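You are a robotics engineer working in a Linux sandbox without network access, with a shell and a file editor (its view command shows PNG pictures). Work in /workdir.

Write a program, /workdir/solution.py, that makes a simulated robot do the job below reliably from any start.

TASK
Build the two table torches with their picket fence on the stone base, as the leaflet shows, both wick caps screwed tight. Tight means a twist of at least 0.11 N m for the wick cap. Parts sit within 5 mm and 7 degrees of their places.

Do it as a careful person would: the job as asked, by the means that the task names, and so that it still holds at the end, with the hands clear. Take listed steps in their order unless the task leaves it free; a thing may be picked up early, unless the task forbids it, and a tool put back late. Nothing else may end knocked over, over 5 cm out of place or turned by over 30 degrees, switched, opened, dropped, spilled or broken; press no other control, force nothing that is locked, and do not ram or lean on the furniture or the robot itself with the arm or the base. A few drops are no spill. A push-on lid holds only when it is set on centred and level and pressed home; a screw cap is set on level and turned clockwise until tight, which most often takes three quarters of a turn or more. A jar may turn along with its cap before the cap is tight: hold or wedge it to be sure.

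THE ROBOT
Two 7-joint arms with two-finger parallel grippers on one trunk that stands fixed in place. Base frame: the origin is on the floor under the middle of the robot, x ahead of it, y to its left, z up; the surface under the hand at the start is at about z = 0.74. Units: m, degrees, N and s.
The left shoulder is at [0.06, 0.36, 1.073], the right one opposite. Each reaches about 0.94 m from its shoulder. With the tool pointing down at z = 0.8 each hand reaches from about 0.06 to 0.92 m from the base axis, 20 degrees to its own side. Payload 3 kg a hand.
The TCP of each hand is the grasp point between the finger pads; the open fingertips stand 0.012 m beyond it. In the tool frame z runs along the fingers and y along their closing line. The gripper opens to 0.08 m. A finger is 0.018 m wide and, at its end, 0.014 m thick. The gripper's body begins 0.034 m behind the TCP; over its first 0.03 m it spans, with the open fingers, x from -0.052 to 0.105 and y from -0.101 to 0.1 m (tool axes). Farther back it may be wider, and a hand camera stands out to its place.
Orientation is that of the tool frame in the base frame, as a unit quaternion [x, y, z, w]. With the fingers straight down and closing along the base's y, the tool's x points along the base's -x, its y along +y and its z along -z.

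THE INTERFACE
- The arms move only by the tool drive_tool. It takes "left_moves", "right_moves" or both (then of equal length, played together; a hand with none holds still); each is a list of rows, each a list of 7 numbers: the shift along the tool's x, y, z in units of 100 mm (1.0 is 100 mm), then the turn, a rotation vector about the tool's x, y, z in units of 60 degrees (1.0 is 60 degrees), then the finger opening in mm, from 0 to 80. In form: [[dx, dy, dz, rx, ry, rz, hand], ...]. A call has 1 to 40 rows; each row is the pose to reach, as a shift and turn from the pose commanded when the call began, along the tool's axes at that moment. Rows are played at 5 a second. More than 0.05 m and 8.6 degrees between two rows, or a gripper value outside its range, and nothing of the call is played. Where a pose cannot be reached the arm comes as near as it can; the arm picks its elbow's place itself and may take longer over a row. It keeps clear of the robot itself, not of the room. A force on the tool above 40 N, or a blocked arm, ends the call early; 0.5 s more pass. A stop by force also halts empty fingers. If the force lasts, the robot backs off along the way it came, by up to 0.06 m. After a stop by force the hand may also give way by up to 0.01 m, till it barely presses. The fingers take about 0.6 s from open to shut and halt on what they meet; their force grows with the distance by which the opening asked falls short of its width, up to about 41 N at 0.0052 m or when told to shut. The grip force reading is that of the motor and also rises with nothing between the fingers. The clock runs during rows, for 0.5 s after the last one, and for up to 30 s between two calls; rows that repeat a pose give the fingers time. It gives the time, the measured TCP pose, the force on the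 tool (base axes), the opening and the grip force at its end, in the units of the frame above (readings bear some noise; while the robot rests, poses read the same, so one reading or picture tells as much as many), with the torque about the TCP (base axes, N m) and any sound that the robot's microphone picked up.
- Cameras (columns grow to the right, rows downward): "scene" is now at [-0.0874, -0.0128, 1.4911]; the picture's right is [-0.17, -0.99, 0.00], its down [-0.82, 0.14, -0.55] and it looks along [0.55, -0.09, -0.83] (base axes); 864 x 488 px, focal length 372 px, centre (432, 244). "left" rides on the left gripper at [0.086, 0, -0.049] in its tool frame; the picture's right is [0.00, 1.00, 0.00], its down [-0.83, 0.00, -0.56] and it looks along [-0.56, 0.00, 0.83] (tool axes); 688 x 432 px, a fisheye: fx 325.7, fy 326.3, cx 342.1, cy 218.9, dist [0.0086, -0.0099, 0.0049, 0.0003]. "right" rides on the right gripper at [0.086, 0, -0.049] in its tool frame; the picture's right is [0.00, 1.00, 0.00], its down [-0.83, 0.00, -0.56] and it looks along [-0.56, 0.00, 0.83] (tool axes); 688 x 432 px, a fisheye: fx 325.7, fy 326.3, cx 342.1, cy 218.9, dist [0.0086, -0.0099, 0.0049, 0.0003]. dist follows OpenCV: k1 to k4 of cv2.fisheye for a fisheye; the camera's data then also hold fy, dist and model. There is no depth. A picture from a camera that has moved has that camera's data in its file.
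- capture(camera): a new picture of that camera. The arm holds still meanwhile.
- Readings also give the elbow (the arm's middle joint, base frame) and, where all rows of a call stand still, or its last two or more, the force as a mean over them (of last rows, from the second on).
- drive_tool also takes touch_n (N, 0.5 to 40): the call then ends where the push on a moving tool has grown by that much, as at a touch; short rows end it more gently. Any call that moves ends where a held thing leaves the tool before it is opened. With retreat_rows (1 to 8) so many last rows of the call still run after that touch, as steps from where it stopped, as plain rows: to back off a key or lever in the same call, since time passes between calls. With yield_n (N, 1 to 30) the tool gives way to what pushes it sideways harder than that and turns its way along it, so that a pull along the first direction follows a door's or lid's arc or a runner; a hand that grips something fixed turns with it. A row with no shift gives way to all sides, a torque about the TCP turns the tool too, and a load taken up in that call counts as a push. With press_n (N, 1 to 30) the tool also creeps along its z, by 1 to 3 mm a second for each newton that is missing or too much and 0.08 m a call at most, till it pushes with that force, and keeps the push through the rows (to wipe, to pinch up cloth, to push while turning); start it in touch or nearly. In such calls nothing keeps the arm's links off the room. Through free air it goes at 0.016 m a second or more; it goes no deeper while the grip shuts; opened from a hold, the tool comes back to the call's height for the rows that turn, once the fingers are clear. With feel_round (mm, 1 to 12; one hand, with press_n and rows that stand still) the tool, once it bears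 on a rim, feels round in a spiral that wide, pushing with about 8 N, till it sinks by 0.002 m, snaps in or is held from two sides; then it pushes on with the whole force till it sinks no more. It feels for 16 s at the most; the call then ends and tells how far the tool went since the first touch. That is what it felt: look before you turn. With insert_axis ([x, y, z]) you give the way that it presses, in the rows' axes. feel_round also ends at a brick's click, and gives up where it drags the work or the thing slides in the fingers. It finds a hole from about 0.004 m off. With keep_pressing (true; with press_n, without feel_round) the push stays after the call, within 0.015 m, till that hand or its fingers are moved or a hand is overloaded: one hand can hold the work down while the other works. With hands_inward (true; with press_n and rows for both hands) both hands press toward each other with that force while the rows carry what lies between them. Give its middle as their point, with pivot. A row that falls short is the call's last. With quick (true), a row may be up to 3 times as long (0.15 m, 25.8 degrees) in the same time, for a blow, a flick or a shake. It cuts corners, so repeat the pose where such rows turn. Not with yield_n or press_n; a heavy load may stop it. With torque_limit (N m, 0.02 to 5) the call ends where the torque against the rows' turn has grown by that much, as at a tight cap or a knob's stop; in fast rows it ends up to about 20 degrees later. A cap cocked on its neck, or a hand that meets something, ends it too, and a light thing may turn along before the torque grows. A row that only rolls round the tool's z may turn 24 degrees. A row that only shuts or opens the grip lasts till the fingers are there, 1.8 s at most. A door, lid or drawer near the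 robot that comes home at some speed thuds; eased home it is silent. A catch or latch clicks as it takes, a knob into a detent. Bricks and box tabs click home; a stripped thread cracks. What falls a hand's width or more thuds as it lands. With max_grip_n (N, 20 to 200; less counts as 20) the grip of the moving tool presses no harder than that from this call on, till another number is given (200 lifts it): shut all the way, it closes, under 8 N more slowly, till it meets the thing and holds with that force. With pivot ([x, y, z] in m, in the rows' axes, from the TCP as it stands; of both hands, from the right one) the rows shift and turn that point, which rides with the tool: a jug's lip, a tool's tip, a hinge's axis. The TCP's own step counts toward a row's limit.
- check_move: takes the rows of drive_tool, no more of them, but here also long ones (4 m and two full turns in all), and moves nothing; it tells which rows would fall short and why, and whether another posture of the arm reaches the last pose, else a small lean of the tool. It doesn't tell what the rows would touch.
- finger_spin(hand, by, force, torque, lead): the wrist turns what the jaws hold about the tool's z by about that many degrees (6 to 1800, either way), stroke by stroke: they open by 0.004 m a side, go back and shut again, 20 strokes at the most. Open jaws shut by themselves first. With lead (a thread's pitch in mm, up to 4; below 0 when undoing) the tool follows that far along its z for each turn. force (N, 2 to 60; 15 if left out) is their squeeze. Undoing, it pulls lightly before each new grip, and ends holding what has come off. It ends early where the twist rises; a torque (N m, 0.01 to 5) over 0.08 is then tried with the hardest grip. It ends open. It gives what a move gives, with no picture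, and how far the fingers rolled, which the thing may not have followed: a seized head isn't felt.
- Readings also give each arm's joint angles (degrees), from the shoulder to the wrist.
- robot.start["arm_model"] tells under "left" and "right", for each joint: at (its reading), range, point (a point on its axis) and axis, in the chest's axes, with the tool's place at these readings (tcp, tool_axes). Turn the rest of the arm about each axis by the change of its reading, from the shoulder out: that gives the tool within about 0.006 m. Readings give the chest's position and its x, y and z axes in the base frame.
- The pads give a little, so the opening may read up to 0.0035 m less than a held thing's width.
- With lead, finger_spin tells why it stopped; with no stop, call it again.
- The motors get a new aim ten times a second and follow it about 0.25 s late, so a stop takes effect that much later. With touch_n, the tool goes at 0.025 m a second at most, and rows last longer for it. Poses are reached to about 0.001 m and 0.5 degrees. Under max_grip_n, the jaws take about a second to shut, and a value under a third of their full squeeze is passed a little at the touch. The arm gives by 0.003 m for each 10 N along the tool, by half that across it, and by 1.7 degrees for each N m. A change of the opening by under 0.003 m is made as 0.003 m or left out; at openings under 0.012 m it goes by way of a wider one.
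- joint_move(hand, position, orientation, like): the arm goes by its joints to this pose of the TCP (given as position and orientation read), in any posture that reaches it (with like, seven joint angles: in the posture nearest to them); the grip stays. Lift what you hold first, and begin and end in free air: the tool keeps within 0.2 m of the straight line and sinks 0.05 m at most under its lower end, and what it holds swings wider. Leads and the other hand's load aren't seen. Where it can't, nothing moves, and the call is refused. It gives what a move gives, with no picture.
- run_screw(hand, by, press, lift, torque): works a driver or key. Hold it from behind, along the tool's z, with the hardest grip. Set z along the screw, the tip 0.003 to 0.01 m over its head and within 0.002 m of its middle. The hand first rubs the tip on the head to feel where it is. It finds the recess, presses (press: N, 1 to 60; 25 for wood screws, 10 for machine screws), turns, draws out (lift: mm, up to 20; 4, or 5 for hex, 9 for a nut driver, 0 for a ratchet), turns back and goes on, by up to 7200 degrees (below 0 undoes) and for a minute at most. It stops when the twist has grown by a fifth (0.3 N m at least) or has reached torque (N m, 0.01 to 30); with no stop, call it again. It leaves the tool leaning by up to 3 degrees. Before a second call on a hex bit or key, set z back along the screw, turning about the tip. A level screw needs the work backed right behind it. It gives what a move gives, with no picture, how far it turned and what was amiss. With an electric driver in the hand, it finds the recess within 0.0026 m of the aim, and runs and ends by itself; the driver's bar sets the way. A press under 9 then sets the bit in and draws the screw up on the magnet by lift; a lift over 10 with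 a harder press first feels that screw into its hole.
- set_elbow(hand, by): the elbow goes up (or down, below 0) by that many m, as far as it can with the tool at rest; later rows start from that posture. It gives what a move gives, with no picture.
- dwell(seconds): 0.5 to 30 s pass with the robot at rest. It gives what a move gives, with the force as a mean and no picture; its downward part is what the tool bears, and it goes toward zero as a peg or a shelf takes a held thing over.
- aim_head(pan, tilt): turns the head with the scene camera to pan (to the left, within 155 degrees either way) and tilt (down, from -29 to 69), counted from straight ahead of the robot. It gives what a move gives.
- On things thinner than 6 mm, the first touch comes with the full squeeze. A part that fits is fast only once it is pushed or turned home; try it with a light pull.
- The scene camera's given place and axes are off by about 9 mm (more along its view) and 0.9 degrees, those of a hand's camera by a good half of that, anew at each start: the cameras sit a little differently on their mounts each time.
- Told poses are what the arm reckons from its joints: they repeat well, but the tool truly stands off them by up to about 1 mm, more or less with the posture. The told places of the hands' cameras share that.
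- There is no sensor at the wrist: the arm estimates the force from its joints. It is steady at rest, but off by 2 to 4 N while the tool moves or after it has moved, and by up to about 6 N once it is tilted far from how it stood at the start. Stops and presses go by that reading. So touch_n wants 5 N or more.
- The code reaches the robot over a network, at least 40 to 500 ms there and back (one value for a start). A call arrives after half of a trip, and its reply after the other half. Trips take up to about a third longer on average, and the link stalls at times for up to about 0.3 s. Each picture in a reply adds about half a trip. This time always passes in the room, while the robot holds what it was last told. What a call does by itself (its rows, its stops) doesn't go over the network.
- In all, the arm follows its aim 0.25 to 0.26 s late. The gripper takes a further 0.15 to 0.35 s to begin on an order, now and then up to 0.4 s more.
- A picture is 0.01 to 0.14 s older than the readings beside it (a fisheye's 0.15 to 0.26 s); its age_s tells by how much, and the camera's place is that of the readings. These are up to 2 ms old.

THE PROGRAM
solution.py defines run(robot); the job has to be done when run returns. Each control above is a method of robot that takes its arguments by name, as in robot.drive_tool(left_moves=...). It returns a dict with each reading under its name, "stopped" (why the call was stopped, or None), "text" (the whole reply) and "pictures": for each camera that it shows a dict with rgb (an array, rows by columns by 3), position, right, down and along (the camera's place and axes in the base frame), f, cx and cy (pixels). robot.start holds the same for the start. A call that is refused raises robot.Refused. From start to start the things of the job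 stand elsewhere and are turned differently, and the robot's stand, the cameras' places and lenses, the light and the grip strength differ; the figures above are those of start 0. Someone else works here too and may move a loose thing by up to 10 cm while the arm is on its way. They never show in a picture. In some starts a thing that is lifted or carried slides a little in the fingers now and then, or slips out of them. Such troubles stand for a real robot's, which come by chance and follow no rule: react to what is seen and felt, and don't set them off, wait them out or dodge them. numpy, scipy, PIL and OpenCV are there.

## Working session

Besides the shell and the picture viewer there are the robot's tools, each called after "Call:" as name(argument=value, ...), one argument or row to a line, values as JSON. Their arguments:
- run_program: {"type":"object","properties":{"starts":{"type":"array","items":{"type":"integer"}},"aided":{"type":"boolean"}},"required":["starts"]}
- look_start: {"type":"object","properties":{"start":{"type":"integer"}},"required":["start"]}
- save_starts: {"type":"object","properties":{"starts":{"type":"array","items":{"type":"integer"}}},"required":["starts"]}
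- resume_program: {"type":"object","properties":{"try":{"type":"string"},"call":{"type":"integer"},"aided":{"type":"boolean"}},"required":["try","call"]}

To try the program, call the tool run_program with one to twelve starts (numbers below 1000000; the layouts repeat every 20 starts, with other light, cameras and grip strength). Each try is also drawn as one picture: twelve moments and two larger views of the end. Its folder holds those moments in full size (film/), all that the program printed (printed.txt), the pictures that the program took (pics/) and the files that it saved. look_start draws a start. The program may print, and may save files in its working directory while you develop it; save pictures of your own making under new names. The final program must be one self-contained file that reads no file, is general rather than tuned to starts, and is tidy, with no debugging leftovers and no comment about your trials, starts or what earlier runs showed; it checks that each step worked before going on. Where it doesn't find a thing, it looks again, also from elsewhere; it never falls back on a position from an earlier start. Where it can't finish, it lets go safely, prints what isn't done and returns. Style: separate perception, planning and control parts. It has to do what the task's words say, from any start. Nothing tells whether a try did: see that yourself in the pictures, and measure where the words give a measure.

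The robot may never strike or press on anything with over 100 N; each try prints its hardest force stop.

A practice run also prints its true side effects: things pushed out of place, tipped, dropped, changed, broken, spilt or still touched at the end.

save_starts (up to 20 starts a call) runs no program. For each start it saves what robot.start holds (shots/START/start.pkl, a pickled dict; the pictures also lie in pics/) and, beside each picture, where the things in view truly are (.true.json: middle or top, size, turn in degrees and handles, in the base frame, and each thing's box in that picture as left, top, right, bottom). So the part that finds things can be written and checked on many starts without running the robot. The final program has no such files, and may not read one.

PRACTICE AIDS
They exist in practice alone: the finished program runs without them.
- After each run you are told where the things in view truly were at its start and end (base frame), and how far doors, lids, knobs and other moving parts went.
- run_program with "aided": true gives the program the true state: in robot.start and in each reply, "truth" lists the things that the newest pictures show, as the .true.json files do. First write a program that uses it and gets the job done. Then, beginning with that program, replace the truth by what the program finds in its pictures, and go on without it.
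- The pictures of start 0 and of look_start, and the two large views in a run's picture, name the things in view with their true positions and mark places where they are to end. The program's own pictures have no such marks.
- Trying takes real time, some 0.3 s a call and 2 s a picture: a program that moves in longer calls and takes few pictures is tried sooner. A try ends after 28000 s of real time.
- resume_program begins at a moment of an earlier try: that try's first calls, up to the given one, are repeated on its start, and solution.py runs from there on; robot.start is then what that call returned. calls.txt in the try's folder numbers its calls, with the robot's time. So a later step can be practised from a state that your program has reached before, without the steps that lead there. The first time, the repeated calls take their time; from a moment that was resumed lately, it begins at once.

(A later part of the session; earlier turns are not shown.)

```bash
cd /workdir/dev; cat lr.sh; ./lr.sh 029_start705 50 85 | cut -c1-200
```

```text
#!/bin/bash
# lr.sh run from to [keepj] : log lines of calls from..to
awk -v a=$2 -v b=$3 '{n=substr($1,2)+0} n>=a && n<=b' /workdir/runs/$1/log.txt | sed 's/; the commanded.*//; s/stopped in row \([0-9]*\) ([a-z]* hand):/stop\1/; s/the force on the tool changed by as much as was asked/touch/; s/  */ /g; s/ tilt 0//' | { [ -z "$4" ] && sed 's/j=\[[^]]*\]//' || cat; } | uniq | cut -c1-${W:-200}
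[50 100] r drive p=[448.4 49.6 904.4] yaw -0.1 pit 26.0 w=19.4 F=[2.3, -0.9, 0.6] 
[51 104] r drive T p=[448.5 49.7 871.7] yaw 0.1 pit 26.5 w=19.4 F=[1.9, -0.8, 2.1]  stop18 touch
[52 106] r drive T p=[448.5 49.8 871.7] yaw -0.5 pit 26.5 w=19.4 F=[3.0, -0.4, 2.2]  stop4 touch
[52 106] # insert ('cane', 'foot-seat 1.5') cpu 0.5
[53 107] r drive p=[448.5 49.8 871.6] yaw -0.5 pit 26.5 w=44.4 F=[2.7, 0.0, 0.9] 
[54 109] r drive p=[448.4 49.8 916.8] yaw -0.5 pit 26.5 w=44.4 F=[0.8, -0.5, -0.3] 
[55 109] capture right
[55 109] fit cane n1 sup 1.00 at [451.2 50.6 747.7] lean 0.9 yaw -60.6 by [ 0.2 0.6 -0.3] [-0.8 0.4 -0. ] 
[56 111] r drive p=[ 448.5 50.3 1054.8] yaw -0.2 pit 26.5 w=44.4 F=[2.6, -0.9, 1.2] 
[56 111] # way_home (0, 3) cpu 0.0
[57 113] r joint p=[ 505. -110.8 1071.4] yaw -2.5 pit 16.7 w=44.4 F=[2.3, 0.4, 0.2] 
[58 114] r joint p=[ 501.4 -253.9 1080.4] yaw -1.9 pit 6.7 w=44.4 F=[0.7, 0.2, 0.3] 
[59 116] r joint p=[ 461. -363.4 1080.3] yaw 0.0 pit 0.3 w=44.4 F=[0.9, 0.3, -0.1] 
[60 117] r drive p=[ 461.1 -363.4 1079.9] yaw -0.1 pit -0.3 w=44.4 F=[1.5, -0.6, -0.7] 
[60 117] # way_to_seat l cane at [12. 21.] l0 y15 p24 sk0 o44 -> [ 0. -7.] l0 y0 p24 z0.870 cost 1.75 via 00 cpu 0.6
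[61 120] l drive p=[546.3 187.2 953.9] yaw 14.9 pit 24.0 w=44.0 F=[1.1, 1.6, -1.3] 
[62 120] capture left
[62 120] fit cane n1 sup 0.99 at [569.8 193. 746.3] lean 0.0 yaw 0.0 by [ 0.2 -0.4 0. ] [0. 0. 0.] 
[63 126] l drive T p=[569.4 193. 867.6] yaw 14.9 pit 24.0 w=44.0 F=[0.7, -1.1, 1.0] 
[64 126] capture left
[64 126] fit cane n1 sup 0.99 at [572.6 193.6 746.3] lean 0.0 yaw 0.0 by [2.8 0.6 0. ] [0. 0. 0.] 
[65 128] l drive T p=[572.3 194.2 868.8] yaw 14.9 pit 24.0 w=44.0 F=[-0.2, -0.9, -0.4] 
[65 128] # careful_carry 10,21,19 0,-7,19 cpu 0.1
[66 130] l drive p=[572.3 194.1 868.8] yaw 15.4 pit 24.0 w=19.4 F=[-0.5, -1.3, -0.5] 
[67 132] l drive p=[549. 187.4 924.5] yaw 15.4 pit 24.0 w=19.4 F=[0.6, -0.4, 0.1] 
[68 135] l drive p=[449. -89.3 925.5] yaw -0.4 pit 23.9 w=19.4 F=[1.3, 1.8, -0.8] 
[69 137] l drive p=[450.4 -49.9 923.3] yaw -0.4 pit 23.9 w=19.4 F=[0.9, -0.1, -0.7] 
[70 137] capture left
[71 138] l drive p=[450.8 -89.6 923. ] yaw -0.3 pit 24.2 w=19.4 F=[1.8, 1.4, -1.3] 
[72 138] capture left
[72 138] fit cane HELD n2 sup 0.79 at [452.8 -90.1 800.8] lean 0.6 yaw -15.8 by [-0.7 -0.2 0. ] [ 0.2 -0.3 -0. ] 
[72 138] fit cane HELD n2 sup 0.73 at [451. -90. 796.7] lean 1.0 yaw -15.8 by [-0.4 -0.2 4.5] [ 0.2 1.2 -0. ] 
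[72 138] fit stone n2 sup 0.98 at [449.2 -19.9 740. ] lean 0.0 yaw 0.1 by [-1. -0.1 0. ] [0. 0. 0.1] 
[73 140] l drive p=[448.1 -89.8 904.5] yaw -0.3 pit 23.7 w=19.4 F=[2.2, -0.4, 0.4] 
[74 143] l drive T p=[448.7 -90.1 898.8] yaw -0.3 pit 23.5 w=19.4 F=[1.7, 0.2, 0.4]  stop8 touch
[75 144] l drive T p=[448.5 -89.8 898.8] yaw -0.3 pit 23.5 w=19.4 F=[1.4, 0.4, -0.1]  stop4 touch
[76 146] l drive p=[448.1 -89.5 923.3] yaw -0.3 pit 23.7 w=19.4 F=[2.4, 0.9, -4.1] 
[77 148] l drive p=[448.5 -49.5 923.1] yaw -0.3 pit 23.7 w=19.4 F=[1.5, 1.1, -0.7] 
[78 148] capture left
[79 149] l drive p=[449.2 -89.9 923.2] yaw -0.4 pit 23.7 w=19.4 F=[-0.7, 0.8, -0.8] 
[80 149] capture left
[80 149] fit cane HELD n2 sup 0.79 at [450. -90.1 801.2] lean 0.2 yaw -15.9 by [-0.5 0.1 0. ] [-0. 0.2 -0. ] 
[80 149] fit cane HELD n2 sup 0.73 at [448.2 -90. 796.6] lean 1.6 yaw -15.9 by [0.3 0. 4.7] [-0.1 1.6 0. ] 
[80 149] fit stone n2 sup 0.99 at [449.6 -19.8 740. ] lean 0.0 yaw 0.1 by [0.4 0.1 0. ] [ 0. 0. -0.] 
[81 151] l drive p=[448.5 -89.6 904.4] yaw -0.4 pit 23.7 w=19.4 F=[1.7, 0.7, -0.4] 
[82 153] l drive T p=[448.1 -89.8 898.8] yaw -0.3 pit 24.2 w=19.4 F=[1.8, 1.8, -0.8]  stop7 touch
[83 155] l drive T p=[449. -90. 899.] yaw -0.4 pit 23.7 w=19.4 F=[1.6, 1.8, -0.1]  stop4 touch
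[84 157] l drive p=[448.9 -90.1 922.4] yaw -0.3 pit 23.7 w=19.4 F=[1.1, 1.8, -2.0] 
[85 158] l drive p=[448.2 -49.1 923. ] yaw -0.3 pit 23.7 w=19.4 F=[-0.4, -0.4, -0.6] 
```

```bash
cd /workdir; [ -d dev/src_029 ] || cp -r src dev/src_029; wc -l src/*.py; ls; ls dev; cat build.sh
```

```text
   68 src/10_head.py
  253 src/20_shapes.py
   97 src/30_view.py
  117 src/35_fit.py
   86 src/40_search.py
  230 src/50_world.py
  196 src/60_body.py
  412 src/65_plan.py
  161 src/70_control.py
  419 src/80_job.py
 2039 total
__pycache__
build.sh
dev
pics
runs
shots
solution.py
src
start0
view
base.py
c514.pkl
c619.pkl
dimfit.py
dims.py
exp.py
fa.txt
fake.py
fake_a.txt
fb.txt
fsum.py
geo.py
held.py
kin.py
lg.sh
lib.py
lr.sh
maps
near1.pkl
near2.pkl
none1.pkl
none2.pkl
o1.txt
o2.txt
replay.py
room.py
sheet.py
show.py
sl.py
sol_plain.py
src_020b
src_022
src_023
src_025
src_026
src_028
src_029
sub.py
t_514.py
t_619.py
t_after.py
t_ball.py
t_c.py
t_cal.py
t_cap.py
t_cap2.py
t_cls.py
t_col.py
t_dbg.py
t_drift.py
t_edge.py
t_elb.py
t_f.py
t_fall.py
t_find.py
t_fing.py
t_fing2.py
t_l17.py
t_l5.py
t_lay.py
t_leaf.py
t_lf.py
t_lf2.py
t_map.py
t_near.py
t_none.py
t_plan.py
t_pred.py
t_reach.py
t_rect.py
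t_rem.py
t_room.py
t_search.py
t_see.py
t_shove.py
t_slips.py
t_sup.py
t_surv.py
t_tint.py
t_ud.py
t_up.py
t_up2.py
t_v.py
t_x.py
trace.py
v1.py
v2.py
v3.py
v4.py
v5.py
x_drop.py
x_hook.py
x_r514.py
x_real.py
x_slip.py
x_top.py
#!/bin/bash
cd /workdir; if [ "$1" = final ]; then F=$(ls src/*.py); else F="$(ls src/*.py) dev/trace.py $*"; fi
python3 -c "
import sys
open('solution.py','w').write('\n\n\n'.join(open(f).read().strip('\n') for f in sys.argv[1:])+'\n')" $F
python3 -m py_compile solution.py && wc -l solution.py
```

```bash
cd /workdir; cat src/10_*.py src/20_*.py src/30_*.py | head -700
```

```text
"""Builds the two table torches and their picket fence on the stone base.

The steps follow the leaflet: canes into the stone, fence over the canes, baskets on the
canes, canisters into the baskets, wick caps on and tight. Lengths are in m, angles in
degrees. The parts of this file: shapes, perception, planning, control, the job.
"""
from collections import Counter
from contextlib import suppress
from dataclasses import dataclass, replace
from functools import cache, cached_property, partial
from itertools import islice, product

import cv2
import numpy as np
from scipy.ndimage import binary_erosion, binary_opening
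from scipy.spatial import ConvexHull, KDTree
from scipy.spatial.distance import cdist
from scipy.spatial.transform import Rotation

cv2.setNumThreads(1)

TABLE = 0.74
UP = np.array([0.0, 0.0, 1.0])


class Trouble(Exception):
    """A step did not work."""


def placed(position, yaw=0.0):
    """The upright frame at a position, as a 4 x 4 matrix."""
    frame = np.eye(4)
    frame[:3, :3] = Rotation.from_euler("z", yaw, degrees=True).as_matrix()
    frame[:3, 3] = position
    return frame


def nudge(change):
    """The frame for a shift and a turn (a rotation vector in rad)."""
    frame = placed(change[:3])
    frame[:3, :3] = Rotation.from_rotvec(change[3:]).as_matrix()
    return frame


def tipped(lean):
    return nudge(np.radians([0, 0, 0, -lean, 0, 0]))


def apply(frame, points):
    return np.asarray(points) @ frame[:3, :3].T + frame[:3, 3]


def yaw_of(frame):
    return np.degrees(np.arctan2(frame[1, 0], frame[0, 0]))


def lean_of(frame):
    return np.degrees(np.arccos(np.clip(frame[2, 2], -1, 1)))


def wrapped(angle):
    return (angle + 180) % 360 - 180


def length(vectors):
    return np.linalg.norm(vectors, axis=-1)


# ======================================================================== shapes


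def ring(radius, z, x=0.0, y=0.0, count=40):
    turn = np.linspace(0, 2 * np.pi, count, endpoint=False)
    return np.c_[x + radius * np.cos(turn), y + radius * np.sin(turn), np.full(count, z)]


def lathe(*profile):
    """A convex round body from (radius, height) pairs."""
    return np.concatenate([ring(radius, z) for radius, z in profile])


def block(xs, ys, zs):
    return np.array([(x, y, z) for x in xs for y in ys for z in zs], float)


def trace(corners, spacing):
    """Evenly spaced points and their directions along a closed line."""
    steps = np.roll(corners, -1, axis=0) - corners
    sizes = length(steps)
    ends = np.cumsum(sizes)
    at = np.arange(spacing / 2, ends[-1], spacing)
    i = np.searchsorted(ends, at)
    directions = steps[i] / sizes[i, None]
    return corners[i] + directions * (at - ends[i] + sizes[i])[:, None], directions


class Shape:
    """A thing as convex pieces, and further edges that show on it. Its origin is under its foot."""

    def __init__(self, colour, pieces, edges=(), spacing=0.002):
        self.colour, self.pieces, self.edges, self.spacing = colour, pieces, list(edges), spacing
        self.faces = [np.unique(ConvexHull(piece).equations.round(7), axis=0) for piece in pieces]
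        self.corners = np.concatenate(pieces)
        self.height = self.corners[:, 2].max()

    def moved(self, frame):
        return Shape(self.colour, [apply(frame, piece) for piece in self.pieces],
                     [apply(frame, edge) for edge in self.edges], self.spacing)

    def distance(self, points):
        """About how far the points are outside the thing; below 0 inside."""
        return np.min([(points @ f[:, :3].T + f[:, 3]).max(axis=1) for f in self.faces], axis=0)

    @cached_property
    def balls(self):
        """Small balls (x, y, z, radius) that line the surface from within."""
        axes = [np.arange(low + 0.002, high, 0.008) for low, high in zip(self.corners.min(0), self.corners.max(0))]
        points = np.stack(np.meshgrid(*axes), axis=-1).reshape(-1, 3)
        sparse = np.unique(np.round(self.corners / 0.005), axis=0, return_index=True)[1]
        balls = np.r_[np.c_[points, -self.distance(points)], np.c_[self.corners[sparse], 0 * sparse]]
        return balls[(balls[:, 3] >= 0) & (balls[:, 3] < 0.008)]

    def hides(self, eye, points, skin=0.0004):
        """Which of the points lie behind the thing as seen from the eye."""
        hidden = np.zeros(len(points), bool)
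        for faces in self.faces:
            rate = (points - eye) @ faces[:, :3].T
            reach = -(faces[:, :3] @ eye + faces[:, 3] + skin) / np.where(rate == 0, 1e-12, rate)
            enters = np.where(rate < 0, reach, 0).max(axis=1)
            leaves = np.where(rate >= 0, reach, 1).min(axis=1)
            hidden |= enters < np.minimum(leaves, 1)
        return hidden

    def outline(self, eye):
        """Points and directions of the edges that can be seen from the eye."""
        along = self.corners.mean(axis=0) - eye
        axes = np.linalg.svd(along[None])[2]
        lines = list(self.edges)
        for piece in self.pieces:
            seen = (piece - eye) @ axes.T
            flat = (seen[:, 1:] / seen[:, :1]).astype(np.float32)
            lines.append(piece[cv2.convexHull(flat, returnPoints=False)[:, 0]])
        traces = [trace(line, self.spacing) for line in lines]
        points, directions = (np.concatenate(part) for part in zip(*traces))
        shown = ~self.hides(eye, points)
        return points[shown], directions[shown]


HOLE_Y = 0.07
STONE_TOP = 0.036
STONE_SHAPE = Shape(
    "sand", [block((-0.055, 0.055), (-0.12, 0.12), (0, STONE_TOP))],
    [block((-0.055, 0.055), (-0.12, 0.12), (STONE_TOP,))[[0, 1, 3, 2]]]
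    + [ring(0.0106, STONE_TOP, y=y) for y in (-HOLE_Y, HOLE_Y)], spacing=0.003)


CANE_SHAPE = Shape("bamboo", [lathe((0.0083, 0), (0.01, 0.0037), (0.01, 0.1363), (0.0083, 0.14))])

# What a cane stands in, be it its holder or the stone.
SOCKET_SHAPE = Shape("sand", [lathe((0.018, -0.006), (0.018, 0.026))])

WALL_X = -0.019
PLATE_TOP = 0.008
PICKET = ((0.009, 0), (0.009, 0.0634), (0.0059, 0.072), (0, 0.0785))
FENCE_SHAPE = Shape(
    "white",
    [block((WALL_X, 0.019), (-0.095, 0.095), (0, PLATE_TOP)),
     block((WALL_X, -0.0147), (-0.095, 0.095), (0.0465, 0.0558))]
    + [np.concatenate([block((-0.023, WALL_X), (y - half, y + half), (z,)) for half, z in PICKET])
       for y in 0.028 * np.arange(-3, 4)],
    [ring(0.0112, PLATE_TOP, y=y) for y in (-HOLE_Y, HOLE_Y)], spacing=0.003)

BASKET_SHAPE = Shape(
    "wicker",
    [lathe((0.0149, 0), (0.0149, 0.02)), lathe((0.016, 0.011), (0.016, 0.018)),
     lathe((0.0158, 0.0207), (0.026, 0.0455), (0.0262, 0.0815), (0.0234, 0.088))],
    [ring(0.022, 0.088)])

CANISTER_SHAPE = Shape(
    "black",
    [lathe((0.0196, 0), (0.021, 0.0019), (0.021, 0.0528), (0.0196, 0.055)),
     lathe((0.0126, 0.05), (0.0126, 0.0622), (0.0114, 0.065))])

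CAP_SHAPE = Shape(
    "copper",
    [lathe((0.0151, 0), (0.016, 0.0005), (0.016, 0.0135), (0.014, 0.015)),
     lathe((0.0046, 0.0192), (0.0051, 0.0304), (0.0035, 0.033))],
    [ring(0.0153, 0.0142)], spacing=0.0015)

# The leaflet leans back on its stand. Its origin is at the middle of its front edge.
LEAFLET_SHAPE = Shape(
    "white", [np.concatenate([block((x,), (-0.21, 0.21), (z,)) for x, z in ((0, 0), (0.135, 0.262), (0.193, 0))])],
    spacing=0.006)

BALL_SHAPE = Shape(
    "pink", [lathe(*((0.052 * np.cos(turn), 0.088 * np.sin(turn)) for turn in np.radians(range(-84, 85, 14))))],
    spacing=0.004).moved(placed((0, 0, 0.056)) @ tipped(90))

# A finger's pad, tip, shank and root as seen along the tool's x: y from its inner face, and z.
FINGER = (((0.0002, 0.0089), (0.009, 0.0089), (0.009, -0.0063), (0.0002, -0.0063)),
          ((0.009, 0.0089), (0.014, 0.0089), (0.014, -0.0063), (0.009, -0.0063)),
          ((0.008, -0.0066), (0.0155, -0.0066), (0.026, -0.0225), (0.0183, -0.0225)),
          ((0.013, -0.0235), (0.026, -0.0235), (0.026, -0.036), (0.013, -0.036)))


@cache
def fingers_shape(opening):
    """Both fingers, in the tool's frame."""
    return Shape("black", [np.array([(x, side * (opening / 2 + y), z) for x in (-0.0088, 0.0088) for y, z in piece])
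                           for side in (-1, 1) for piece in FINGER])


@dataclass(frozen=True)
class Kind:
    """A kind of part and how it is handled. Heights count from the table."""
    name: str
    shape: Shape
    grip: tuple             # where the fingers take it, in its own frame
    width: float            # between the fingers
    opening: float          # of the fingers round it
    entry: float            # the height at which it begins to go onto its seat
    seat: float
    stands: float = 0.0     # the height of its foot where it is laid out
    round: bool = True
    lies: tuple = ()        # the leans at which it rests when it has fallen over
    handles: tuple = ()     # how far from its foot the fingers may take it then
    aside: tuple = (0,)     # how far to the side of the grip they may take it to move it out of a tight place
    most_tip: float = 90.0  # how far the hand turns it up to stand it; 0 if it goes straight to its seat


STONE = Kind("stone", STONE_SHAPE, (0, 0, 0), 0.11, 0, entry=0, seat=0, round=False)
LEAFLET = Kind("leaflet", LEAFLET_SHAPE, (0, 0, 0), 0, 0, entry=0, seat=0, round=False)
BALL = Kind("ball", BALL_SHAPE, (0, 0, 0), 0, 0, entry=0, seat=0, round=False)
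CANE = Kind("cane", CANE_SHAPE, (0, 0, 0.122), 0.0192, 0.044, entry=STONE_TOP, seat=0.008, stands=0.006,
            lies=(90,), handles=(0.115, 0.07, 0.025))
FENCE = Kind("fence", FENCE_SHAPE, (-0.021, 0, 0.07), 0.0036, 0.03, entry=0.148, seat=STONE_TOP, round=False,
             aside=(0, -0.028, 0.028, -0.056, 0.056))
BASKET = Kind("basket", BASKET_SHAPE, (0, 0, 0.070), 0.052, 0.075, entry=0.148, seat=0.126,
              lies=(76, 90, 179), handles=(0.068, 0.01))
CANISTER = Kind("canister", CANISTER_SHAPE, (0, 0, 0.054), 0.0406, 0.064, entry=0.214, seat=0.1715,
                lies=(90,), handles=(0.043, 0.0325), most_tip=85)
CAP = Kind("cap", CAP_SHAPE, (0, 0, 0.018), 0.031, 0.054, entry=0.2365, seat=0.2335,
           lies=(90, 123), handles=(0.011,), most_tip=0)
TORCHES = {"left": HOLE_Y, "right": -HOLE_Y}
# The parts in the leaflet's order, with their seats along the stone.
PARTS = {kind: TORCHES if kind.round else {"picket": 0.0} for kind in (CANE, FENCE, BASKET, CANISTER, CAP)}
SEATS = [(kind, y) for kind, seats in PARTS.items() for y in seats.values()]
GOES_ON = {FENCE: CANE, BASKET: CANE, CANISTER: BASKET, CAP: CANISTER}
CAP_TIGHT = 0.2265
LOWEST_GRIP = 0.018
UPSIDE_DOWN = 170


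@dataclass(eq=False)
class Thing:
    kind: Kind
    frame: np.ndarray

    @property
    def shape(self):
        return self.kind.shape

    @property
    def place(self):
        return self.frame[:3, 3]

    @property
    def middle(self):
        return apply(self.frame, self.shape.height / 2 * UP)

    @property
    def lowest(self):
        """The height of its lowest point over the table."""
        return apply(self.frame, self.shape.corners)[:, 2].min() - TABLE

    @property
    def fallen(self):
        return self.kind.round and lean_of(self.frame) > 8

    @property
    def heading(self):
        """The way its foot points if it has fallen; else the way its x points, if that matters."""
        if self.fallen:
            return np.degrees(np.arctan2(-self.frame[1, 2], -self.frame[0, 2]))
        return 0.0 if self.kind.round else yaw_of(self.frame)

    def grips(self):
        """The points at which the fingers may take it, the best one first."""
        standing = self.kind.grip + np.outer(self.kind.aside, (0, 1, 0))
        points = apply(self.frame, np.outer(self.kind.handles, UP) if self.fallen else standing)
        return np.maximum(points, (-np.inf, -np.inf, TABLE + self.lowest + LOWEST_GRIP))

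    def balls(self):
        return np.c_[apply(self.frame, self.shape.balls[:, :3]), self.shape.balls[:, 3]]

    def upright(self):
        """The thing as it stands on the table once it has settled on its foot."""
        return Thing(self.kind, placed([*self.middle[:2], TABLE], yaw_of(self.frame)))

    def set_on(self, spot, turn=0.0, tip=0.0):
        """The thing as it touches the table with its middle over a spot, turned about the vertical and tipped up."""
        hinge = np.cross(self.frame[:3, 2], UP)
        tilt = nudge(np.r_[0, 0, 0, np.radians(tip) * hinge / max(length(hinge), 1e-9)])
        there = Thing(self.kind, placed([*spot[:2], TABLE], turn) @ tilt @ placed(-self.middle) @ self.frame)
        there.frame[2, 3] -= there.lowest
        return there

    def span(self, tool):
        """How far a tool's fingers have to be apart to pass on both sides of it."""
        balls = Thing(self.kind, np.linalg.inv(tool) @ self.frame).balls()
        between = balls[np.abs(balls[:, 0]) - balls[:, 3] < 0.012]
        return 2 * (np.abs(between[:, 1]) + between[:, 3]).max(initial=0)

    def gripped(self, tool):
        """Its frame from a tool once the fingers have set it square and centred it."""
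        frame = np.linalg.inv(tool) @ self.frame
        axis = frame[:3, 2]
        if abs(axis[1]) < 0.7:
            frame = nudge(np.r_[0, 0, 0, Rotation.align_vectors(axis * (1, 0, 1), axis)[0].as_rotvec()]) @ frame
            frame[1, 3] -= apply(frame, self.kind.grip)[1]
        return frame
# ======================================================================== perception

# Bounds on log(R/G), log(G/B) and log(G), each counted from the table's own colour.
COLOURS = {
    "table": ((-0.15, 0.17), (-0.045, 0.11), (-1.6, 0.7)),
    "sand": ((0.22, 0.38), (-0.02, 0.17), (-0.85, 1.0)),
    "white": ((0.07, 0.28), (-0.24, -0.02), (-0.65, 1.2)),
    "bamboo": ((0.27, 0.50), (0.18, 0.60), (-1.0, 0.6)),
    "wicker": ((0.25, 0.53), (-0.08, 0.42), (-3.5, -0.35)),
    "black": ((0.05, 0.30), (-0.28, -0.04), (-2.5, -0.7)),
    "copper": ((0.36, 0.85), (0.05, 0.70), (-1.3, 0.7)),
    "orange": ((0.90, 2.00), (-0.05, 0.70), (-1.8, 0.4)),
    "pink": ((1.00, 3.50), (-2.50, -0.50), (-3.5, 0.4)),
}
BIT = {name: np.uint16(1 << i) for i, name in enumerate(COLOURS)}
FINGER_ROW = 305
HAND_CAMERA = (0.086, 0, -0.049)


class View:
    """One picture, with the place and lens of its camera. A hand's camera is placed by the tool's frame."""

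    def __init__(self, picture, tool=None, hiders=()):
        self.rgb = np.ascontiguousarray(picture["rgb"], np.uint8)
        self.told = np.eye(4)
        self.told[:3, :3] = np.array([picture["right"], picture["down"], picture["along"]]).T
        self.told[:3, 3] = picture["position"] if tool is None else apply(tool, HAND_CAMERA)
        self.focal = np.array([picture["f"], picture.get("fy", picture["f"])])
        self.centre = np.array([picture["cx"], picture["cy"]])
        self.fisheye = picture.get("dist")
        self.tool, self.hiders = tool, list(hiders)
        self.correct(np.zeros(6))

    @cached_property
    def smooth(self):
        return cv2.GaussianBlur(self.rgb.astype(np.float32), (0, 0), 0.6)

    @cached_property
    def colours(self):
        """For each pixel, the bits of the colours that it may have."""
        red, green, blue = cv2.split(np.log(cv2.GaussianBlur(self.rgb.astype(np.float32), (0, 0), 1) + 6))
        tones = cv2.merge([red - green, green - blue, green])
        table = (tones[..., 0] < -0.12) & (tones[..., 1] > 0.06)
        if table.any():
            tones -= np.median(tones[table], axis=0)
        bits = sum((cv2.inRange(tones, *np.transpose(bounds)) > 0) * BIT[name] for name, bounds in COLOURS.items())
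        bits[self.rgb[..., 0] > 248] = BIT["sand"] | BIT["white"] | BIT["copper"] | BIT["bamboo"]
        return bits

    def colours_at(self, points):
        """The colour bits at the points, and which of the points are in clear view."""
        pixels = self.project(points)
        shown = self.shows(pixels)
        columns, rows = np.moveaxis(np.rint(pixels * shown[..., None]).astype(int), -1, 0)
        bits = self.colours[rows, columns] * shown
        if self.tool is not None:
            bits[rows >= FINGER_ROW] &= BIT["table"]
            shown &= (rows < FINGER_ROW) | (bits > 0)
        return bits, shown

    def correct(self, mount):
        """Takes the camera to sit on its mount by this shift and turn (rad) otherwise than told."""
        self.mount, self.frame = mount, self.told @ nudge(mount)
        self.eye = self.frame[:3, 3]

    def project(self, points):
        """Pixels of points in the base frame; far outside the picture for points behind it."""
        seen = (points - self.eye.astype(points.dtype)) @ self.frame[:3, :3].astype(points.dtype)
        across, depth = seen[..., :2], seen[..., 2]
        if self.fisheye is None:
            scale = 1 / np.maximum(depth, 1e-4)
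        else:
            radius = np.hypot(across[..., 0], across[..., 1]) + 1e-9
            angle = np.arctan2(radius, depth)
            scale = angle * np.polyval([*self.fisheye[::-1], 1], np.minimum(angle**2, 2)) / radius
        return (across * scale[..., None] * self.focal + self.centre).astype(points.dtype)

    def shows(self, pixels, border=2):
        size = np.array(self.rgb.shape[1::-1])
        inside = ((pixels >= border) & (pixels < size - 1 - border)).all(axis=-1)
        if self.fisheye is not None:
            inside &= length((pixels - self.centre) / self.focal) < 1.05
        return inside

    def edge_strength(self, pixels, normals, reach):
        """How sharply the colour changes at each half pixel along the normals."""
        steps = np.arange(-2 * reach - 2, 2 * reach + 3) / 2
        spots = pixels[:, None] + steps[:, None] * normals[:, None]
        along = normals[:, None, ::-1] * [1, -1]
        colour = sum(sample(self.smooth, spots + k * along) for k in (-1, 0, 1)) / 3
        change = length(colour[:, 4:] - colour[:, :-4])
        level = length(colour[:, 4:] + colour[:, :-4]) / 2
        return change / np.sqrt(level + 30) * self.shows(spots[:, 2:-2])


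def sample(image, pixels):
    return cv2.remap(image, pixels.astype(np.float32), None, cv2.INTER_LINEAR)
```

```bash
cd /workdir; cat src/50_*.py src/60_*.py
```

```text
# The share of a thing's outline that lies on edges in the pictures.
FAINT_SUPPORT, LEAST_SUPPORT, FAIR_SUPPORT, SURE_SUPPORT = 0.38, 0.55, 0.62, 0.72
# What a part's standing as it was laid out counts for, beside that share.
LIKELY = 0.04
STONE_YAWS = np.arange(-40, 41, 10)
# The large things on the table that are no part of the job, with the yaws that are tried for them.
BYSTANDERS = {LEAFLET: np.arange(-25, 26, 5), BALL: np.arange(-90, 90, 15)}
# How far a thing is likely to be, and how far it may be, from where it is thought to be:
# shifts along and turns about x, y and z.
KNOWN_STONE = ((0.003, 0.003, 0, 0, 0, 1),)
SPOTTED_STONE = ((0.006, 0.006, 0, 0, 0, 4),)
SPOTTED_LARGE = ((0.01, 0.01, 0, 0, 0, 3), (0.025, 0.025, 0, 0, 0, 5))
STANDING = ((0.004, 0.004, 0, 0, 0, 3), (0.012, 0.012, 0, 0, 0, 8))
LAID_OUT = ((0.004, 0.004, 0.0007, 0, 0, 3), (0.012, 0.012, 0.0007, 0, 0, 8))
ASKEW = ((0.007, 0.007, 0.0007, 0, 0, 10), (0.006, 0.006, 0.006, 8, 8, 5))
BUILT = ((0.0015, 0.0015, 0.0005, 1, 1, 0.5), (0.006, 0.006, 0.001, 3, 3, 1))
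PLACED = ((0.0015, 0.0015, 0.002, 1.5, 1.5, 0.5), (0.007, 0.007, 0.001, 2, 2, 1), (0.003, 0.003, 0.005, 8, 8, 2))
HELD = ((0.0015, 0.0012, 0.0006, 1, 2, 0.5), (0.003, 0.0012, 0.006, 1, 6, 0.5))
# The leans that are tried for a part that has come to rest against something.
PROPPED = (30, 45, 60, 75, 105, 120, 135)
MOUNT_GUESSES = list(product((-0.007, 0, 0.007), (-0.007, 0, 0.007), (-0.01, 0, 0.01)))
MOUNT_SHIFT, MOUNT_TURN = (0.003, 0.003, 0.004, 0, 0, 0), (0.0003, 0.0003, 0.0003, 0.4, 0.4, 0.4)


def spread_out(things, crowd):
    """The things in their order, but only so many at one place."""
    kept = []
    for thing in things:
        if sum(length((thing.middle - other.middle)[:2]) < 0.05 for other in kept) < crowd:
            kept.append(thing)
    return kept


class World:
    """Where things are, as far as the pictures have shown."""

    def __init__(self):
        self.stone, self.middle = None, None
        self.built, self.loose, self.bystanders = {}, [], {}
        self.room, self.sides, self.table, self.edge = None, None, None, None

    def others(self, *left_out):
        return [thing for thing in (self.stone, *self.built.values(), *self.loose) if thing not in left_out]

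    def seat(self, kind, y):
        return self.stone.frame @ placed((0, y, kind.seat))

    def bearers(self, kind, y):
        """The parts on which a part of this kind goes."""
        return [thing for (other, at), thing in self.built.items()
                if other is GOES_ON.get(kind) and (at == y or not kind.round)]

    def mouth(self, kind, y):
        """The frame at which a part begins to go onto its seat."""
        tops = np.array([apply(thing.frame, thing.shape.height * UP) for thing in self.bearers(kind, y)])
        if len(tops) == 0:
            return self.stone.frame @ placed((0, y, kind.entry))
        across = (tops[0] - tops[-1]) * np.sign(tops[0, 1] - tops[-1, 1])
        return placed([*tops.mean(axis=0)[:2], TABLE + kind.entry], np.degrees(np.arctan2(-across[0], across[1])))

    def sits(self, thing, y):
        """Whether a part is upright and all the way down on its seat."""
        kind = thing.kind
        beside = length(thing.place[:2] - self.mouth(kind, y)[:2, 3])
        above = thing.place[2] - TABLE - kind.seat
        return beside < 0.012 and above < 0.004 and lean_of(thing.frame) < 7

    def due(self, thing):
        """The vacant seat for a loose part that is nearest to it, as y along the stone."""
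        vacant = [y for y in PARTS[thing.kind].values() if (thing.kind, y) not in self.built]
        return min(vacant, key=lambda y: length(self.seat(thing.kind, y)[:3, 3] - thing.place))

    def rate(self, thing, views, slacks):
        """Corrects a thing's frame if the views show it near there; tells how much of its outline they show."""
        hiders = [(other.shape, other.frame) for other in self.others(thing)
                  if length(other.place[:2] - thing.place[:2]) < 0.25]
        if thing.kind is CANE and not thing.fallen:
            hiders.append((SOCKET_SHAPE, thing.frame))
        turns = thing.fallen or not thing.kind.round
        fit = locate(thing.shape, thing.frame, views, np.multiply(slacks, [1] * 5 + [turns]), hiders)
        if fit.support >= LEAST_SUPPORT:
            self.shift(thing, fit.frame)
        return fit.support

    def measure(self, thing, views, slacks):
        """Corrects a thing's frame by the views; tells whether they show it there."""
        return self.rate(thing, views, slacks) >= LEAST_SUPPORT

    def shift(self, thing, frame):
        if thing is self.stone:
            for part in self.built.values():
                part.frame = frame @ np.linalg.inv(thing.frame) @ part.frame
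        thing.frame = frame

    def spot_stone(self, views):
        """Takes the stone to be at the likeliest place; tells whether anything there is like it."""
        middle, reach = ((0.62, 0), (0.35, 0.35)) if self.middle is None else (self.middle, (0.26, 0.35))
        score, frame = Volume(views, middle, reach, 0.06).matches(STONE.shape, STONE_YAWS, count=1)[0]
        if score < 0.5:
            return False
        self.stone = self.stone or Thing(STONE, frame)
        self.shift(self.stone, frame)
        return True

    def find_stone(self, views):
        return (self.measure(self.stone, views, KNOWN_STONE)
                or self.spot_stone(views) and self.measure(self.stone, views, SPOTTED_STONE))

    def calibrate(self, views):
        """How a hand's camera sits on its mount: the fingers show its shift, and the stone its turn."""
        def fit_fingers(shown, mount):
            for view in shown:
                view.correct(mount)
            return fit_outline(shown[0].hiders[0][0], np.eye(4), shown, (0,) * 6, in_hand=True, mount_slack=MOUNT_SHIFT)

        trials = [(fit_fingers(views[1:3], np.r_[shift, 0, 0, 0]).support, views[1].mount) for shift in MOUNT_GUESSES]
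        mount = max(trials, key=lambda trial: trial[0])[1]
        for _ in range(3):
            near = fit_fingers(views, mount)
            far = fit_outline(STONE.shape, self.stone.frame, views, (0.005, 0.005, 0.001, 0.05, 0.05, 2),
                              mount_slack=MOUNT_TURN)
            self.shift(self.stone, placed([*far.frame[:2, 3], TABLE], yaw_of(far.frame)))
            mount = views[0].mount
        if min(near.support, far.support) < LEAST_SUPPORT:
            raise Trouble("the stone and the fingers are not seen clearly")
        return mount

    def missing(self, kind):
        return len(PARTS[kind]) - sum(thing.kind is kind for thing in self.others())

    def is_new(self, thing):
        """Whether a part of its kind is missing, and no known thing is in its place."""
        gaps = (other.shape.distance(apply(np.linalg.inv(other.frame), [thing.middle]))[0] for other in self.others())
        return self.missing(thing.kind) and min(gaps) > 0.006

    def on_stone(self, thing):
        return self.apart(thing.middle[None], [self.stone])[0] < 0.01

    def guesses(self, volume, kind, leans, feet, count):
        """The likeliest places for a part that rests at one of these leans and heights."""
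        found = []
        for lean, foot in product(leans, feet):
            rest = Thing(kind, tipped(lean)).set_on((0, 0)).frame
            rest[2, 3] -= TABLE
            yaws = [0] if kind.round and not lean else np.arange(-180, 180, 7.5)
            found += [(score, Thing(kind, frame @ rest))
                      for score, frame in volume.matches(kind.shape.moved(rest), yaws, foot, count=8)]
        things = [thing for _, thing in sorted(found, key=lambda match: -match[0]) if self.is_new(thing)]
        return spread_out(things, crowd=5)[:count]

    def tumbles(self, thing):
        """Such a part at this one's place, in all the ways that it may lie."""
        for lean, turn in product(thing.kind.lies, range(0, 360, 30)):
            frame = Thing(thing.kind, tipped(lean)).set_on(thing.middle, turn).frame
            yield Thing(thing.kind, placed(STONE_TOP * self.on_stone(thing) * UP) @ frame)

    def adopt(self, supports, least):
        """Takes the best of the rated guesses for the missing parts."""
        for thing in sorted(supports, key=supports.get, reverse=True):
            if supports[thing] >= least and self.is_new(thing):
                thing.frame[2, 3] -= min(thing.lowest, 0)
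                self.loose.append(thing)

    def find_parts(self, views):
        """Looks for the missing parts: first as they are laid out, then as they may have come down."""
        volume, supports = Volume(views, self.middle + (0.04, 0), (0.3, 0.62), 0.2), {}
        for kind in filter(self.missing, PARTS):
            for thing in filter(self.is_new, self.guesses(volume, kind, [0], [kind.stands], 8)):
                supports[thing] = self.rate(thing, views, LAID_OUT) + LIKELY
                self.adopt(supports, SURE_SUPPORT)
        for kind in filter(self.missing, PARTS):
            for thing in self.guesses(volume, kind, [0, *kind.lies], [0, STONE_TOP], 24):
                supports[thing] = self.rate(thing, views, ASKEW)
        self.adopt(supports, SURE_SUPPORT)
        hints = [thing for thing in supports if supports[thing] >= FAINT_SUPPORT and self.is_new(thing)]
        for thing in spread_out(sorted(hints, key=supports.get, reverse=True), crowd=1)[:3]:
            supports |= {other: self.rate(other, views, ASKEW) for other in self.tumbles(thing)}
        self.adopt(supports, FAIR_SUPPORT)
        for kind in filter(self.missing, PARTS):
            for thing in self.guesses(volume, kind, PROPPED if kind.round else (), [0], 16):
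                supports[thing] = self.rate(thing, views, ASKEW)
        self.adopt(supports, FAIR_SUPPORT)

    def find_seated(self, views, kind, y):
        """Looks whether a missing part has come down on this seat."""
        for height in np.arange(0, kind.entry - kind.seat + 0.005, 0.008):
            thing = Thing(kind, placed(height * UP) @ self.seat(kind, y))
            if self.missing(kind) and self.rate(thing, views, PLACED) >= FAIR_SUPPORT:
                self.loose.append(thing)
                return

    def find_bystanders(self, volume, views):
        for kind, yaws in BYSTANDERS.items():
            things = [Thing(kind, frame) for _, frame in volume.matches(kind.shape, yaws)]
            supports = {thing: self.rate(thing, views, SPOTTED_LARGE) for thing in things}
            if max(supports.values()) >= LEAST_SUPPORT:
                self.bystanders[kind] = max(supports, key=supports.get)

    def map_room(self, views, scenes):
        """Notes the table and everything over it that is not part of the job.

        A known shape stands in for the rough hull that the views give, but for what lies low beside it.
        """
        volume = Volume(views, self.middle + (0.04, 0), (0.3, 0.68), 0.28)
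        clutter = volume.clutter()
        clutter = clutter[self.apart(clutter, self.others()) > 0.012]
        self.find_bystanders(volume, views)
        for thing in self.bystanders.values():
            clutter = clutter[(self.apart(clutter, [thing]) > 0.06) | (clutter[:, 2] < TABLE + 0.036)]
        points = np.r_[clutter, parasol_points(scenes)]
        self.room = np.concatenate([np.c_[points, np.full(len(points), 0.003)],
                                    *(thing.balls()[::3] + (0, 0, 0, 0.005) for thing in self.bystanders.values())])
        top = volume.table()
        self.table = volume.ground[binary_erosion(top, iterations=16)]
        self.edge = volume.ground[top & ~binary_erosion(top)]
        self.sides = (self.edge[:, 1].min(), self.edge[:, 1].max())

    def leeway(self, spots, things):
        """How far spots on the table are from the things and the rest of the room, and from the table's edge."""
        gaps = np.minimum(self.apart(spots, things), KDTree(self.room[:, :2]).query(spots)[0])
        return gaps, KDTree(self.edge).query(spots)[0]

    @staticmethod
    def apart(points, things):
        """How far the points are from the things, as seen from above."""
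        return KDTree(np.concatenate([thing.balls()[:, :2] for thing in things])).query(points[:, :2])[0]


# ======================================================================== planning

DOWN = np.diag([-1.0, 1.0, -1.0])
STEP, TURN = 0.047, 8.2
JOINT_MARGIN, JOINT_STEP = 8, 4
ELBOW_RADIUS = 0.12


@dataclass(frozen=True, eq=False)
class Stance:
    """A pose of the tool. The camera looks toward yaw, and pitch tips the fingers that way."""
    place: np.ndarray
    yaw: float = 0.0
    pitch: float = 0.0

    @cached_property
    def frame(self):
        frame = placed(self.place, self.yaw)
        frame[:3, :3] = frame[:3, :3] @ Rotation.from_euler("y", -self.pitch, degrees=True).as_matrix() @ DOWN
        return frame

    @staticmethod
    def of(frame, near):
        """The stance of a tool's frame, with its yaw counted to lie near the given one."""
        yaw = near + wrapped(np.degrees(np.arctan2(-frame[0, 1], frame[1, 1])) - near)
        ahead, _, up = placed((0, 0, 0), -yaw)[:3, :3] @ frame[:3, 2]
        return Stance(frame[:3, 3].copy(), yaw, np.degrees(np.arctan2(ahead, -up)))

    @property
    def steep(self):
        return abs(self.pitch) > 30

    def at(self, height):
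        return replace(self, place=np.r_[self.place[:2], height])

    def raised(self, rise):
        return self.at(self.place[2] + rise)

    def shifted(self, shift):
        return replace(self, place=self.place + shift)

    def hover(self):
        """Where the hand looks at a thing before it comes round it in this stance."""
        back = self.shifted(-0.06 * (abs(self.pitch) > 20) * self.frame[:3, 2])
        return back.at(max(self.place[2] + 0.085, TABLE + 0.12))

    def way_out(self, height):
        """The stances through which a thing that is taken in this one is lifted to a height."""
        free = self.raised(0.02 if self.steep else 0.04)
        backward = [free, self.hover().at(free.place[2] + 0.005)] if abs(self.pitch) > 20 else []
        return [*backward, self.hover().at(height)]


def glide(start, end, step=STEP, turn=TURN):
    """Frames on the straight way from one frame to another, without the first."""
    shift = end[:3, 3] - start[:3, 3]
    twist = Rotation.from_matrix(start[:3, :3].T @ end[:3, :3]).as_rotvec()
    count = int(np.ceil(max(length(shift) / step, np.degrees(length(twist)) / turn, 1e-6)))
    shares = np.arange(1, count + 1)[:, None] / count
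    frames = np.tile(start, (count, 1, 1))
    frames[:, :3, 3] += shares * shift
    frames[:, :3, :3] = start[:3, :3] @ Rotation.from_rotvec(shares * twist).as_matrix()
    return list(frames)


def route(stances, start=None, step=STEP):
    """Frames on the way through the stances, turning the way their yaws count."""
    frames = [stances[0].frame if start is None else start]
    for a, b in zip(stances, stances[1:]):
        legs = max(1, int(np.ceil(abs(b.yaw - a.yaw) / 90)))
        for share in np.arange(1, legs + 1) / legs:
            mix = [x + share * (y - x) for x, y in ((a.place, b.place), (a.yaw, b.yaw), (a.pitch, b.pitch))]
            frames += glide(frames[-1], Stance(*mix).frame, step)
    return frames[1:]


@cache
def hand_boxes(opening=None):
    """The hand as boxes in the tool's frame, each a frame and half sizes; with an opening, the fingers too."""
    spans = [((-0.033, 0.033), (-0.102, 0.102), (-0.130, -0.034)),
             ((-0.052, 0.000), (-0.018, 0.018), (-0.105, -0.034)),
             ((-0.046, 0.046), (-0.085, 0.085), (-0.160, -0.100)),
             ((0.000, 0.110), (-0.023, 0.023), (-0.115, -0.063))]
    for side in (-1, 1) if opening else ():
        inner = side * (opening / 2 + 0.002)
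        spans += [((-0.009, 0.009), (inner, inner + side * 0.016), (-0.012, 0.0135)),
                  ((-0.011, 0.011), (inner, inner + side * 0.028), (-0.036, -0.012))]
    camera = nudge(np.array([0.0925, 0, -0.0585, 0, np.radians(-34), 0]))
    return [(placed(np.mean(span, axis=1)), np.ptp(span, axis=1) / 2) for span in spans] + [
        (camera, np.array([0.022, 0.022, 0.012]))]


class Kinematics:
    """One arm's joints, and how they follow the tool: by the least change at each step."""

    def __init__(self, start, hand):
        model = start["arm_model"][hand]
        chest, origin = np.array(start["chest axes"]).T, np.array(start["chest position"])
        self.rest, self.range = np.array(model["at"]), np.array(model["range"])
        self.points = np.array(model["point"]) @ chest.T + origin
        self.axes = np.array(model["axis"]) @ chest.T
        self.axes /= length(self.axes)[:, None]
        self.crosses = np.cross(np.eye(3), self.axes[:, None])
        self.tool = placed(chest @ model["tcp"] + origin)
        self.tool[:3, :3] = Rotation.from_matrix(chest @ np.array(model["tool_axes"]).T).as_matrix()

    def forward(self, joints):
        """The tool's frame, and a point and the axis of each joint."""
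        angles = np.radians(joints - self.rest)[:, None, None]
        turns = np.eye(3) + np.sin(angles) * self.crosses + (1 - np.cos(angles)) * self.crosses @ self.crosses
        links = np.tile(np.eye(4), (7, 1, 1))
        links[:, :3, :3] = turns
        links[:, :3, 3] = self.points - np.einsum("nij,nj->ni", turns, self.points)
        for i in range(1, 7):
            links[i] = links[i - 1] @ links[i]
        points = np.einsum("nij,nj->ni", links[:, :3, :3], self.points) + links[:, :3, 3]
        return links[6] @ self.tool, points, np.einsum("nij,nj->ni", links[:, :3, :3], self.axes)

    def track(self, joints, frames):
        """The joints at each of the frames, as far as the arm gets without a lurch."""
        low, high = self.range.T
        for frame in frames:
            free = np.ones((7, 1))
            for _ in range(9):
                tool, points, axes = self.forward(joints)
                turn = frame[:3, :3] @ tool[:3, :3].T
                miss = np.r_[frame[:3, 3] - tool[:3, 3], (turn - turn.T)[[2, 0, 1], [1, 2, 0]] / 2]
                if length(miss) < 0.002:
                    break
                rates = free * np.c_[np.cross(axes, tool[:3, 3] - points), axes]
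                change = np.degrees(rates @ np.linalg.solve(rates.T @ rates + 1e-5 * np.eye(6), miss))
                joints = joints + change / max(1, np.abs(change[:6]).max() / JOINT_STEP)
                if not low[6] <= joints[6] <= high[6]:
                    joints[6], free[6] = np.clip(joints[6], low[6], high[6]), 0
            if length(miss) >= 0.002 or self.room(joints)[:6].min() < JOINT_MARGIN or joints[3] < 45:
                return
            yield joints

    def follow(self, joints, frames):
        """The joints at each of the frames, or None where the arm would not get through them."""
        postures = list(self.track(joints, frames))
        return postures if len(postures) == len(frames) else None

    def room(self, joints):
        return np.minimum(joints - self.range[:, 0], self.range[:, 1] - joints)

    def steps_within(self, joints, frames, sides):
        """Through how many of the frames the elbow keeps off the walls at these sides."""
        for count, posture in enumerate(self.track(joints, frames)):
            if not sides[0] + ELBOW_RADIUS < self.forward(posture)[1][3, 1] < sides[1] - ELBOW_RADIUS:
                return count
        return len(frames)

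    def reaches(self, frame):
        """A quick test that the pose is not too far from the shoulder."""
        along = frame[:3, 2]
        flange = frame[:3, 3] - 0.207 * along - self.points[0]
        return np.hypot(flange @ along, length(np.cross(flange, along)) - 0.088) < 0.71

    def body(self, joints):
        """The tool's frame, and the arm from the elbow to the flange as balls (x, y, z, radius)."""
        tool, points, axes = self.forward(joints)
        elbow, wrist = points[3], points[4]
        balls = [np.r_[elbow + share * (wrist - elbow), radius]
                 for share, radius in ((0.3, 0.08), (0.55, 0.085), (0.8, 0.08), (1, 0.06))]
        for side in (-1, 1):
            balls += [np.r_[elbow + side * 0.06 * axes[3], 0.06], np.r_[wrist + side * 0.08 * axes[5], 0.05]]
        balls += [np.r_[apply(tool, (0, 0, -back)), 0.048] for back in (0.17, 0.21, 0.25)]
        return tool, np.array(balls)


class Obstacles:
    """What the robot keeps clear of: balls (x, y, z, radius), the table and the walls at its sides."""

    def __init__(self, balls, sides):
        self.balls, self.sides = balls[np.argsort(-balls[:, 2] - balls[:, 3])], sides
        self.tops = self.balls[:, 2] + self.balls[:, 3]

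    def from_hand(self, frame, boxes):
        near = self.balls[length(self.balls[:, :3] - frame[:3, 3]) - self.balls[:, 3] < 0.21]
        gaps = [0.1]
        for box, half in boxes:
            box = frame @ box
            extent = np.abs(box[:3, :3]) @ half
            gaps += [box[1, 3] - extent[1] - self.sides[0], self.sides[1] - box[1, 3] - extent[1],
                     (box[2, 3] - extent[2] - TABLE) * (2 if half.max() > 0.02 else 5)]
            if len(near):
                outside = np.abs((near[:, :3] - box[:3, 3]) @ box[:3, :3]) - half
                gaps.append((length(np.maximum(outside, 0)) - near[:, 3]).min())
        return min(gaps)

    def from_arm(self, balls):
        lowest = (balls[:, 2] - balls[:, 3]).min()
        high = self.balls[:np.count_nonzero(self.tops > lowest - 0.03)]
        return min((balls[:, 1] - balls[:, 3] - self.sides[0]).min(), (self.sides[1] - balls[:, 1] - balls[:, 3]).min(),
                   (cdist(balls[:, :3], high[:, :3]) - balls[:, 3:] - high[:, 3]).min(initial=lowest - TABLE))
```

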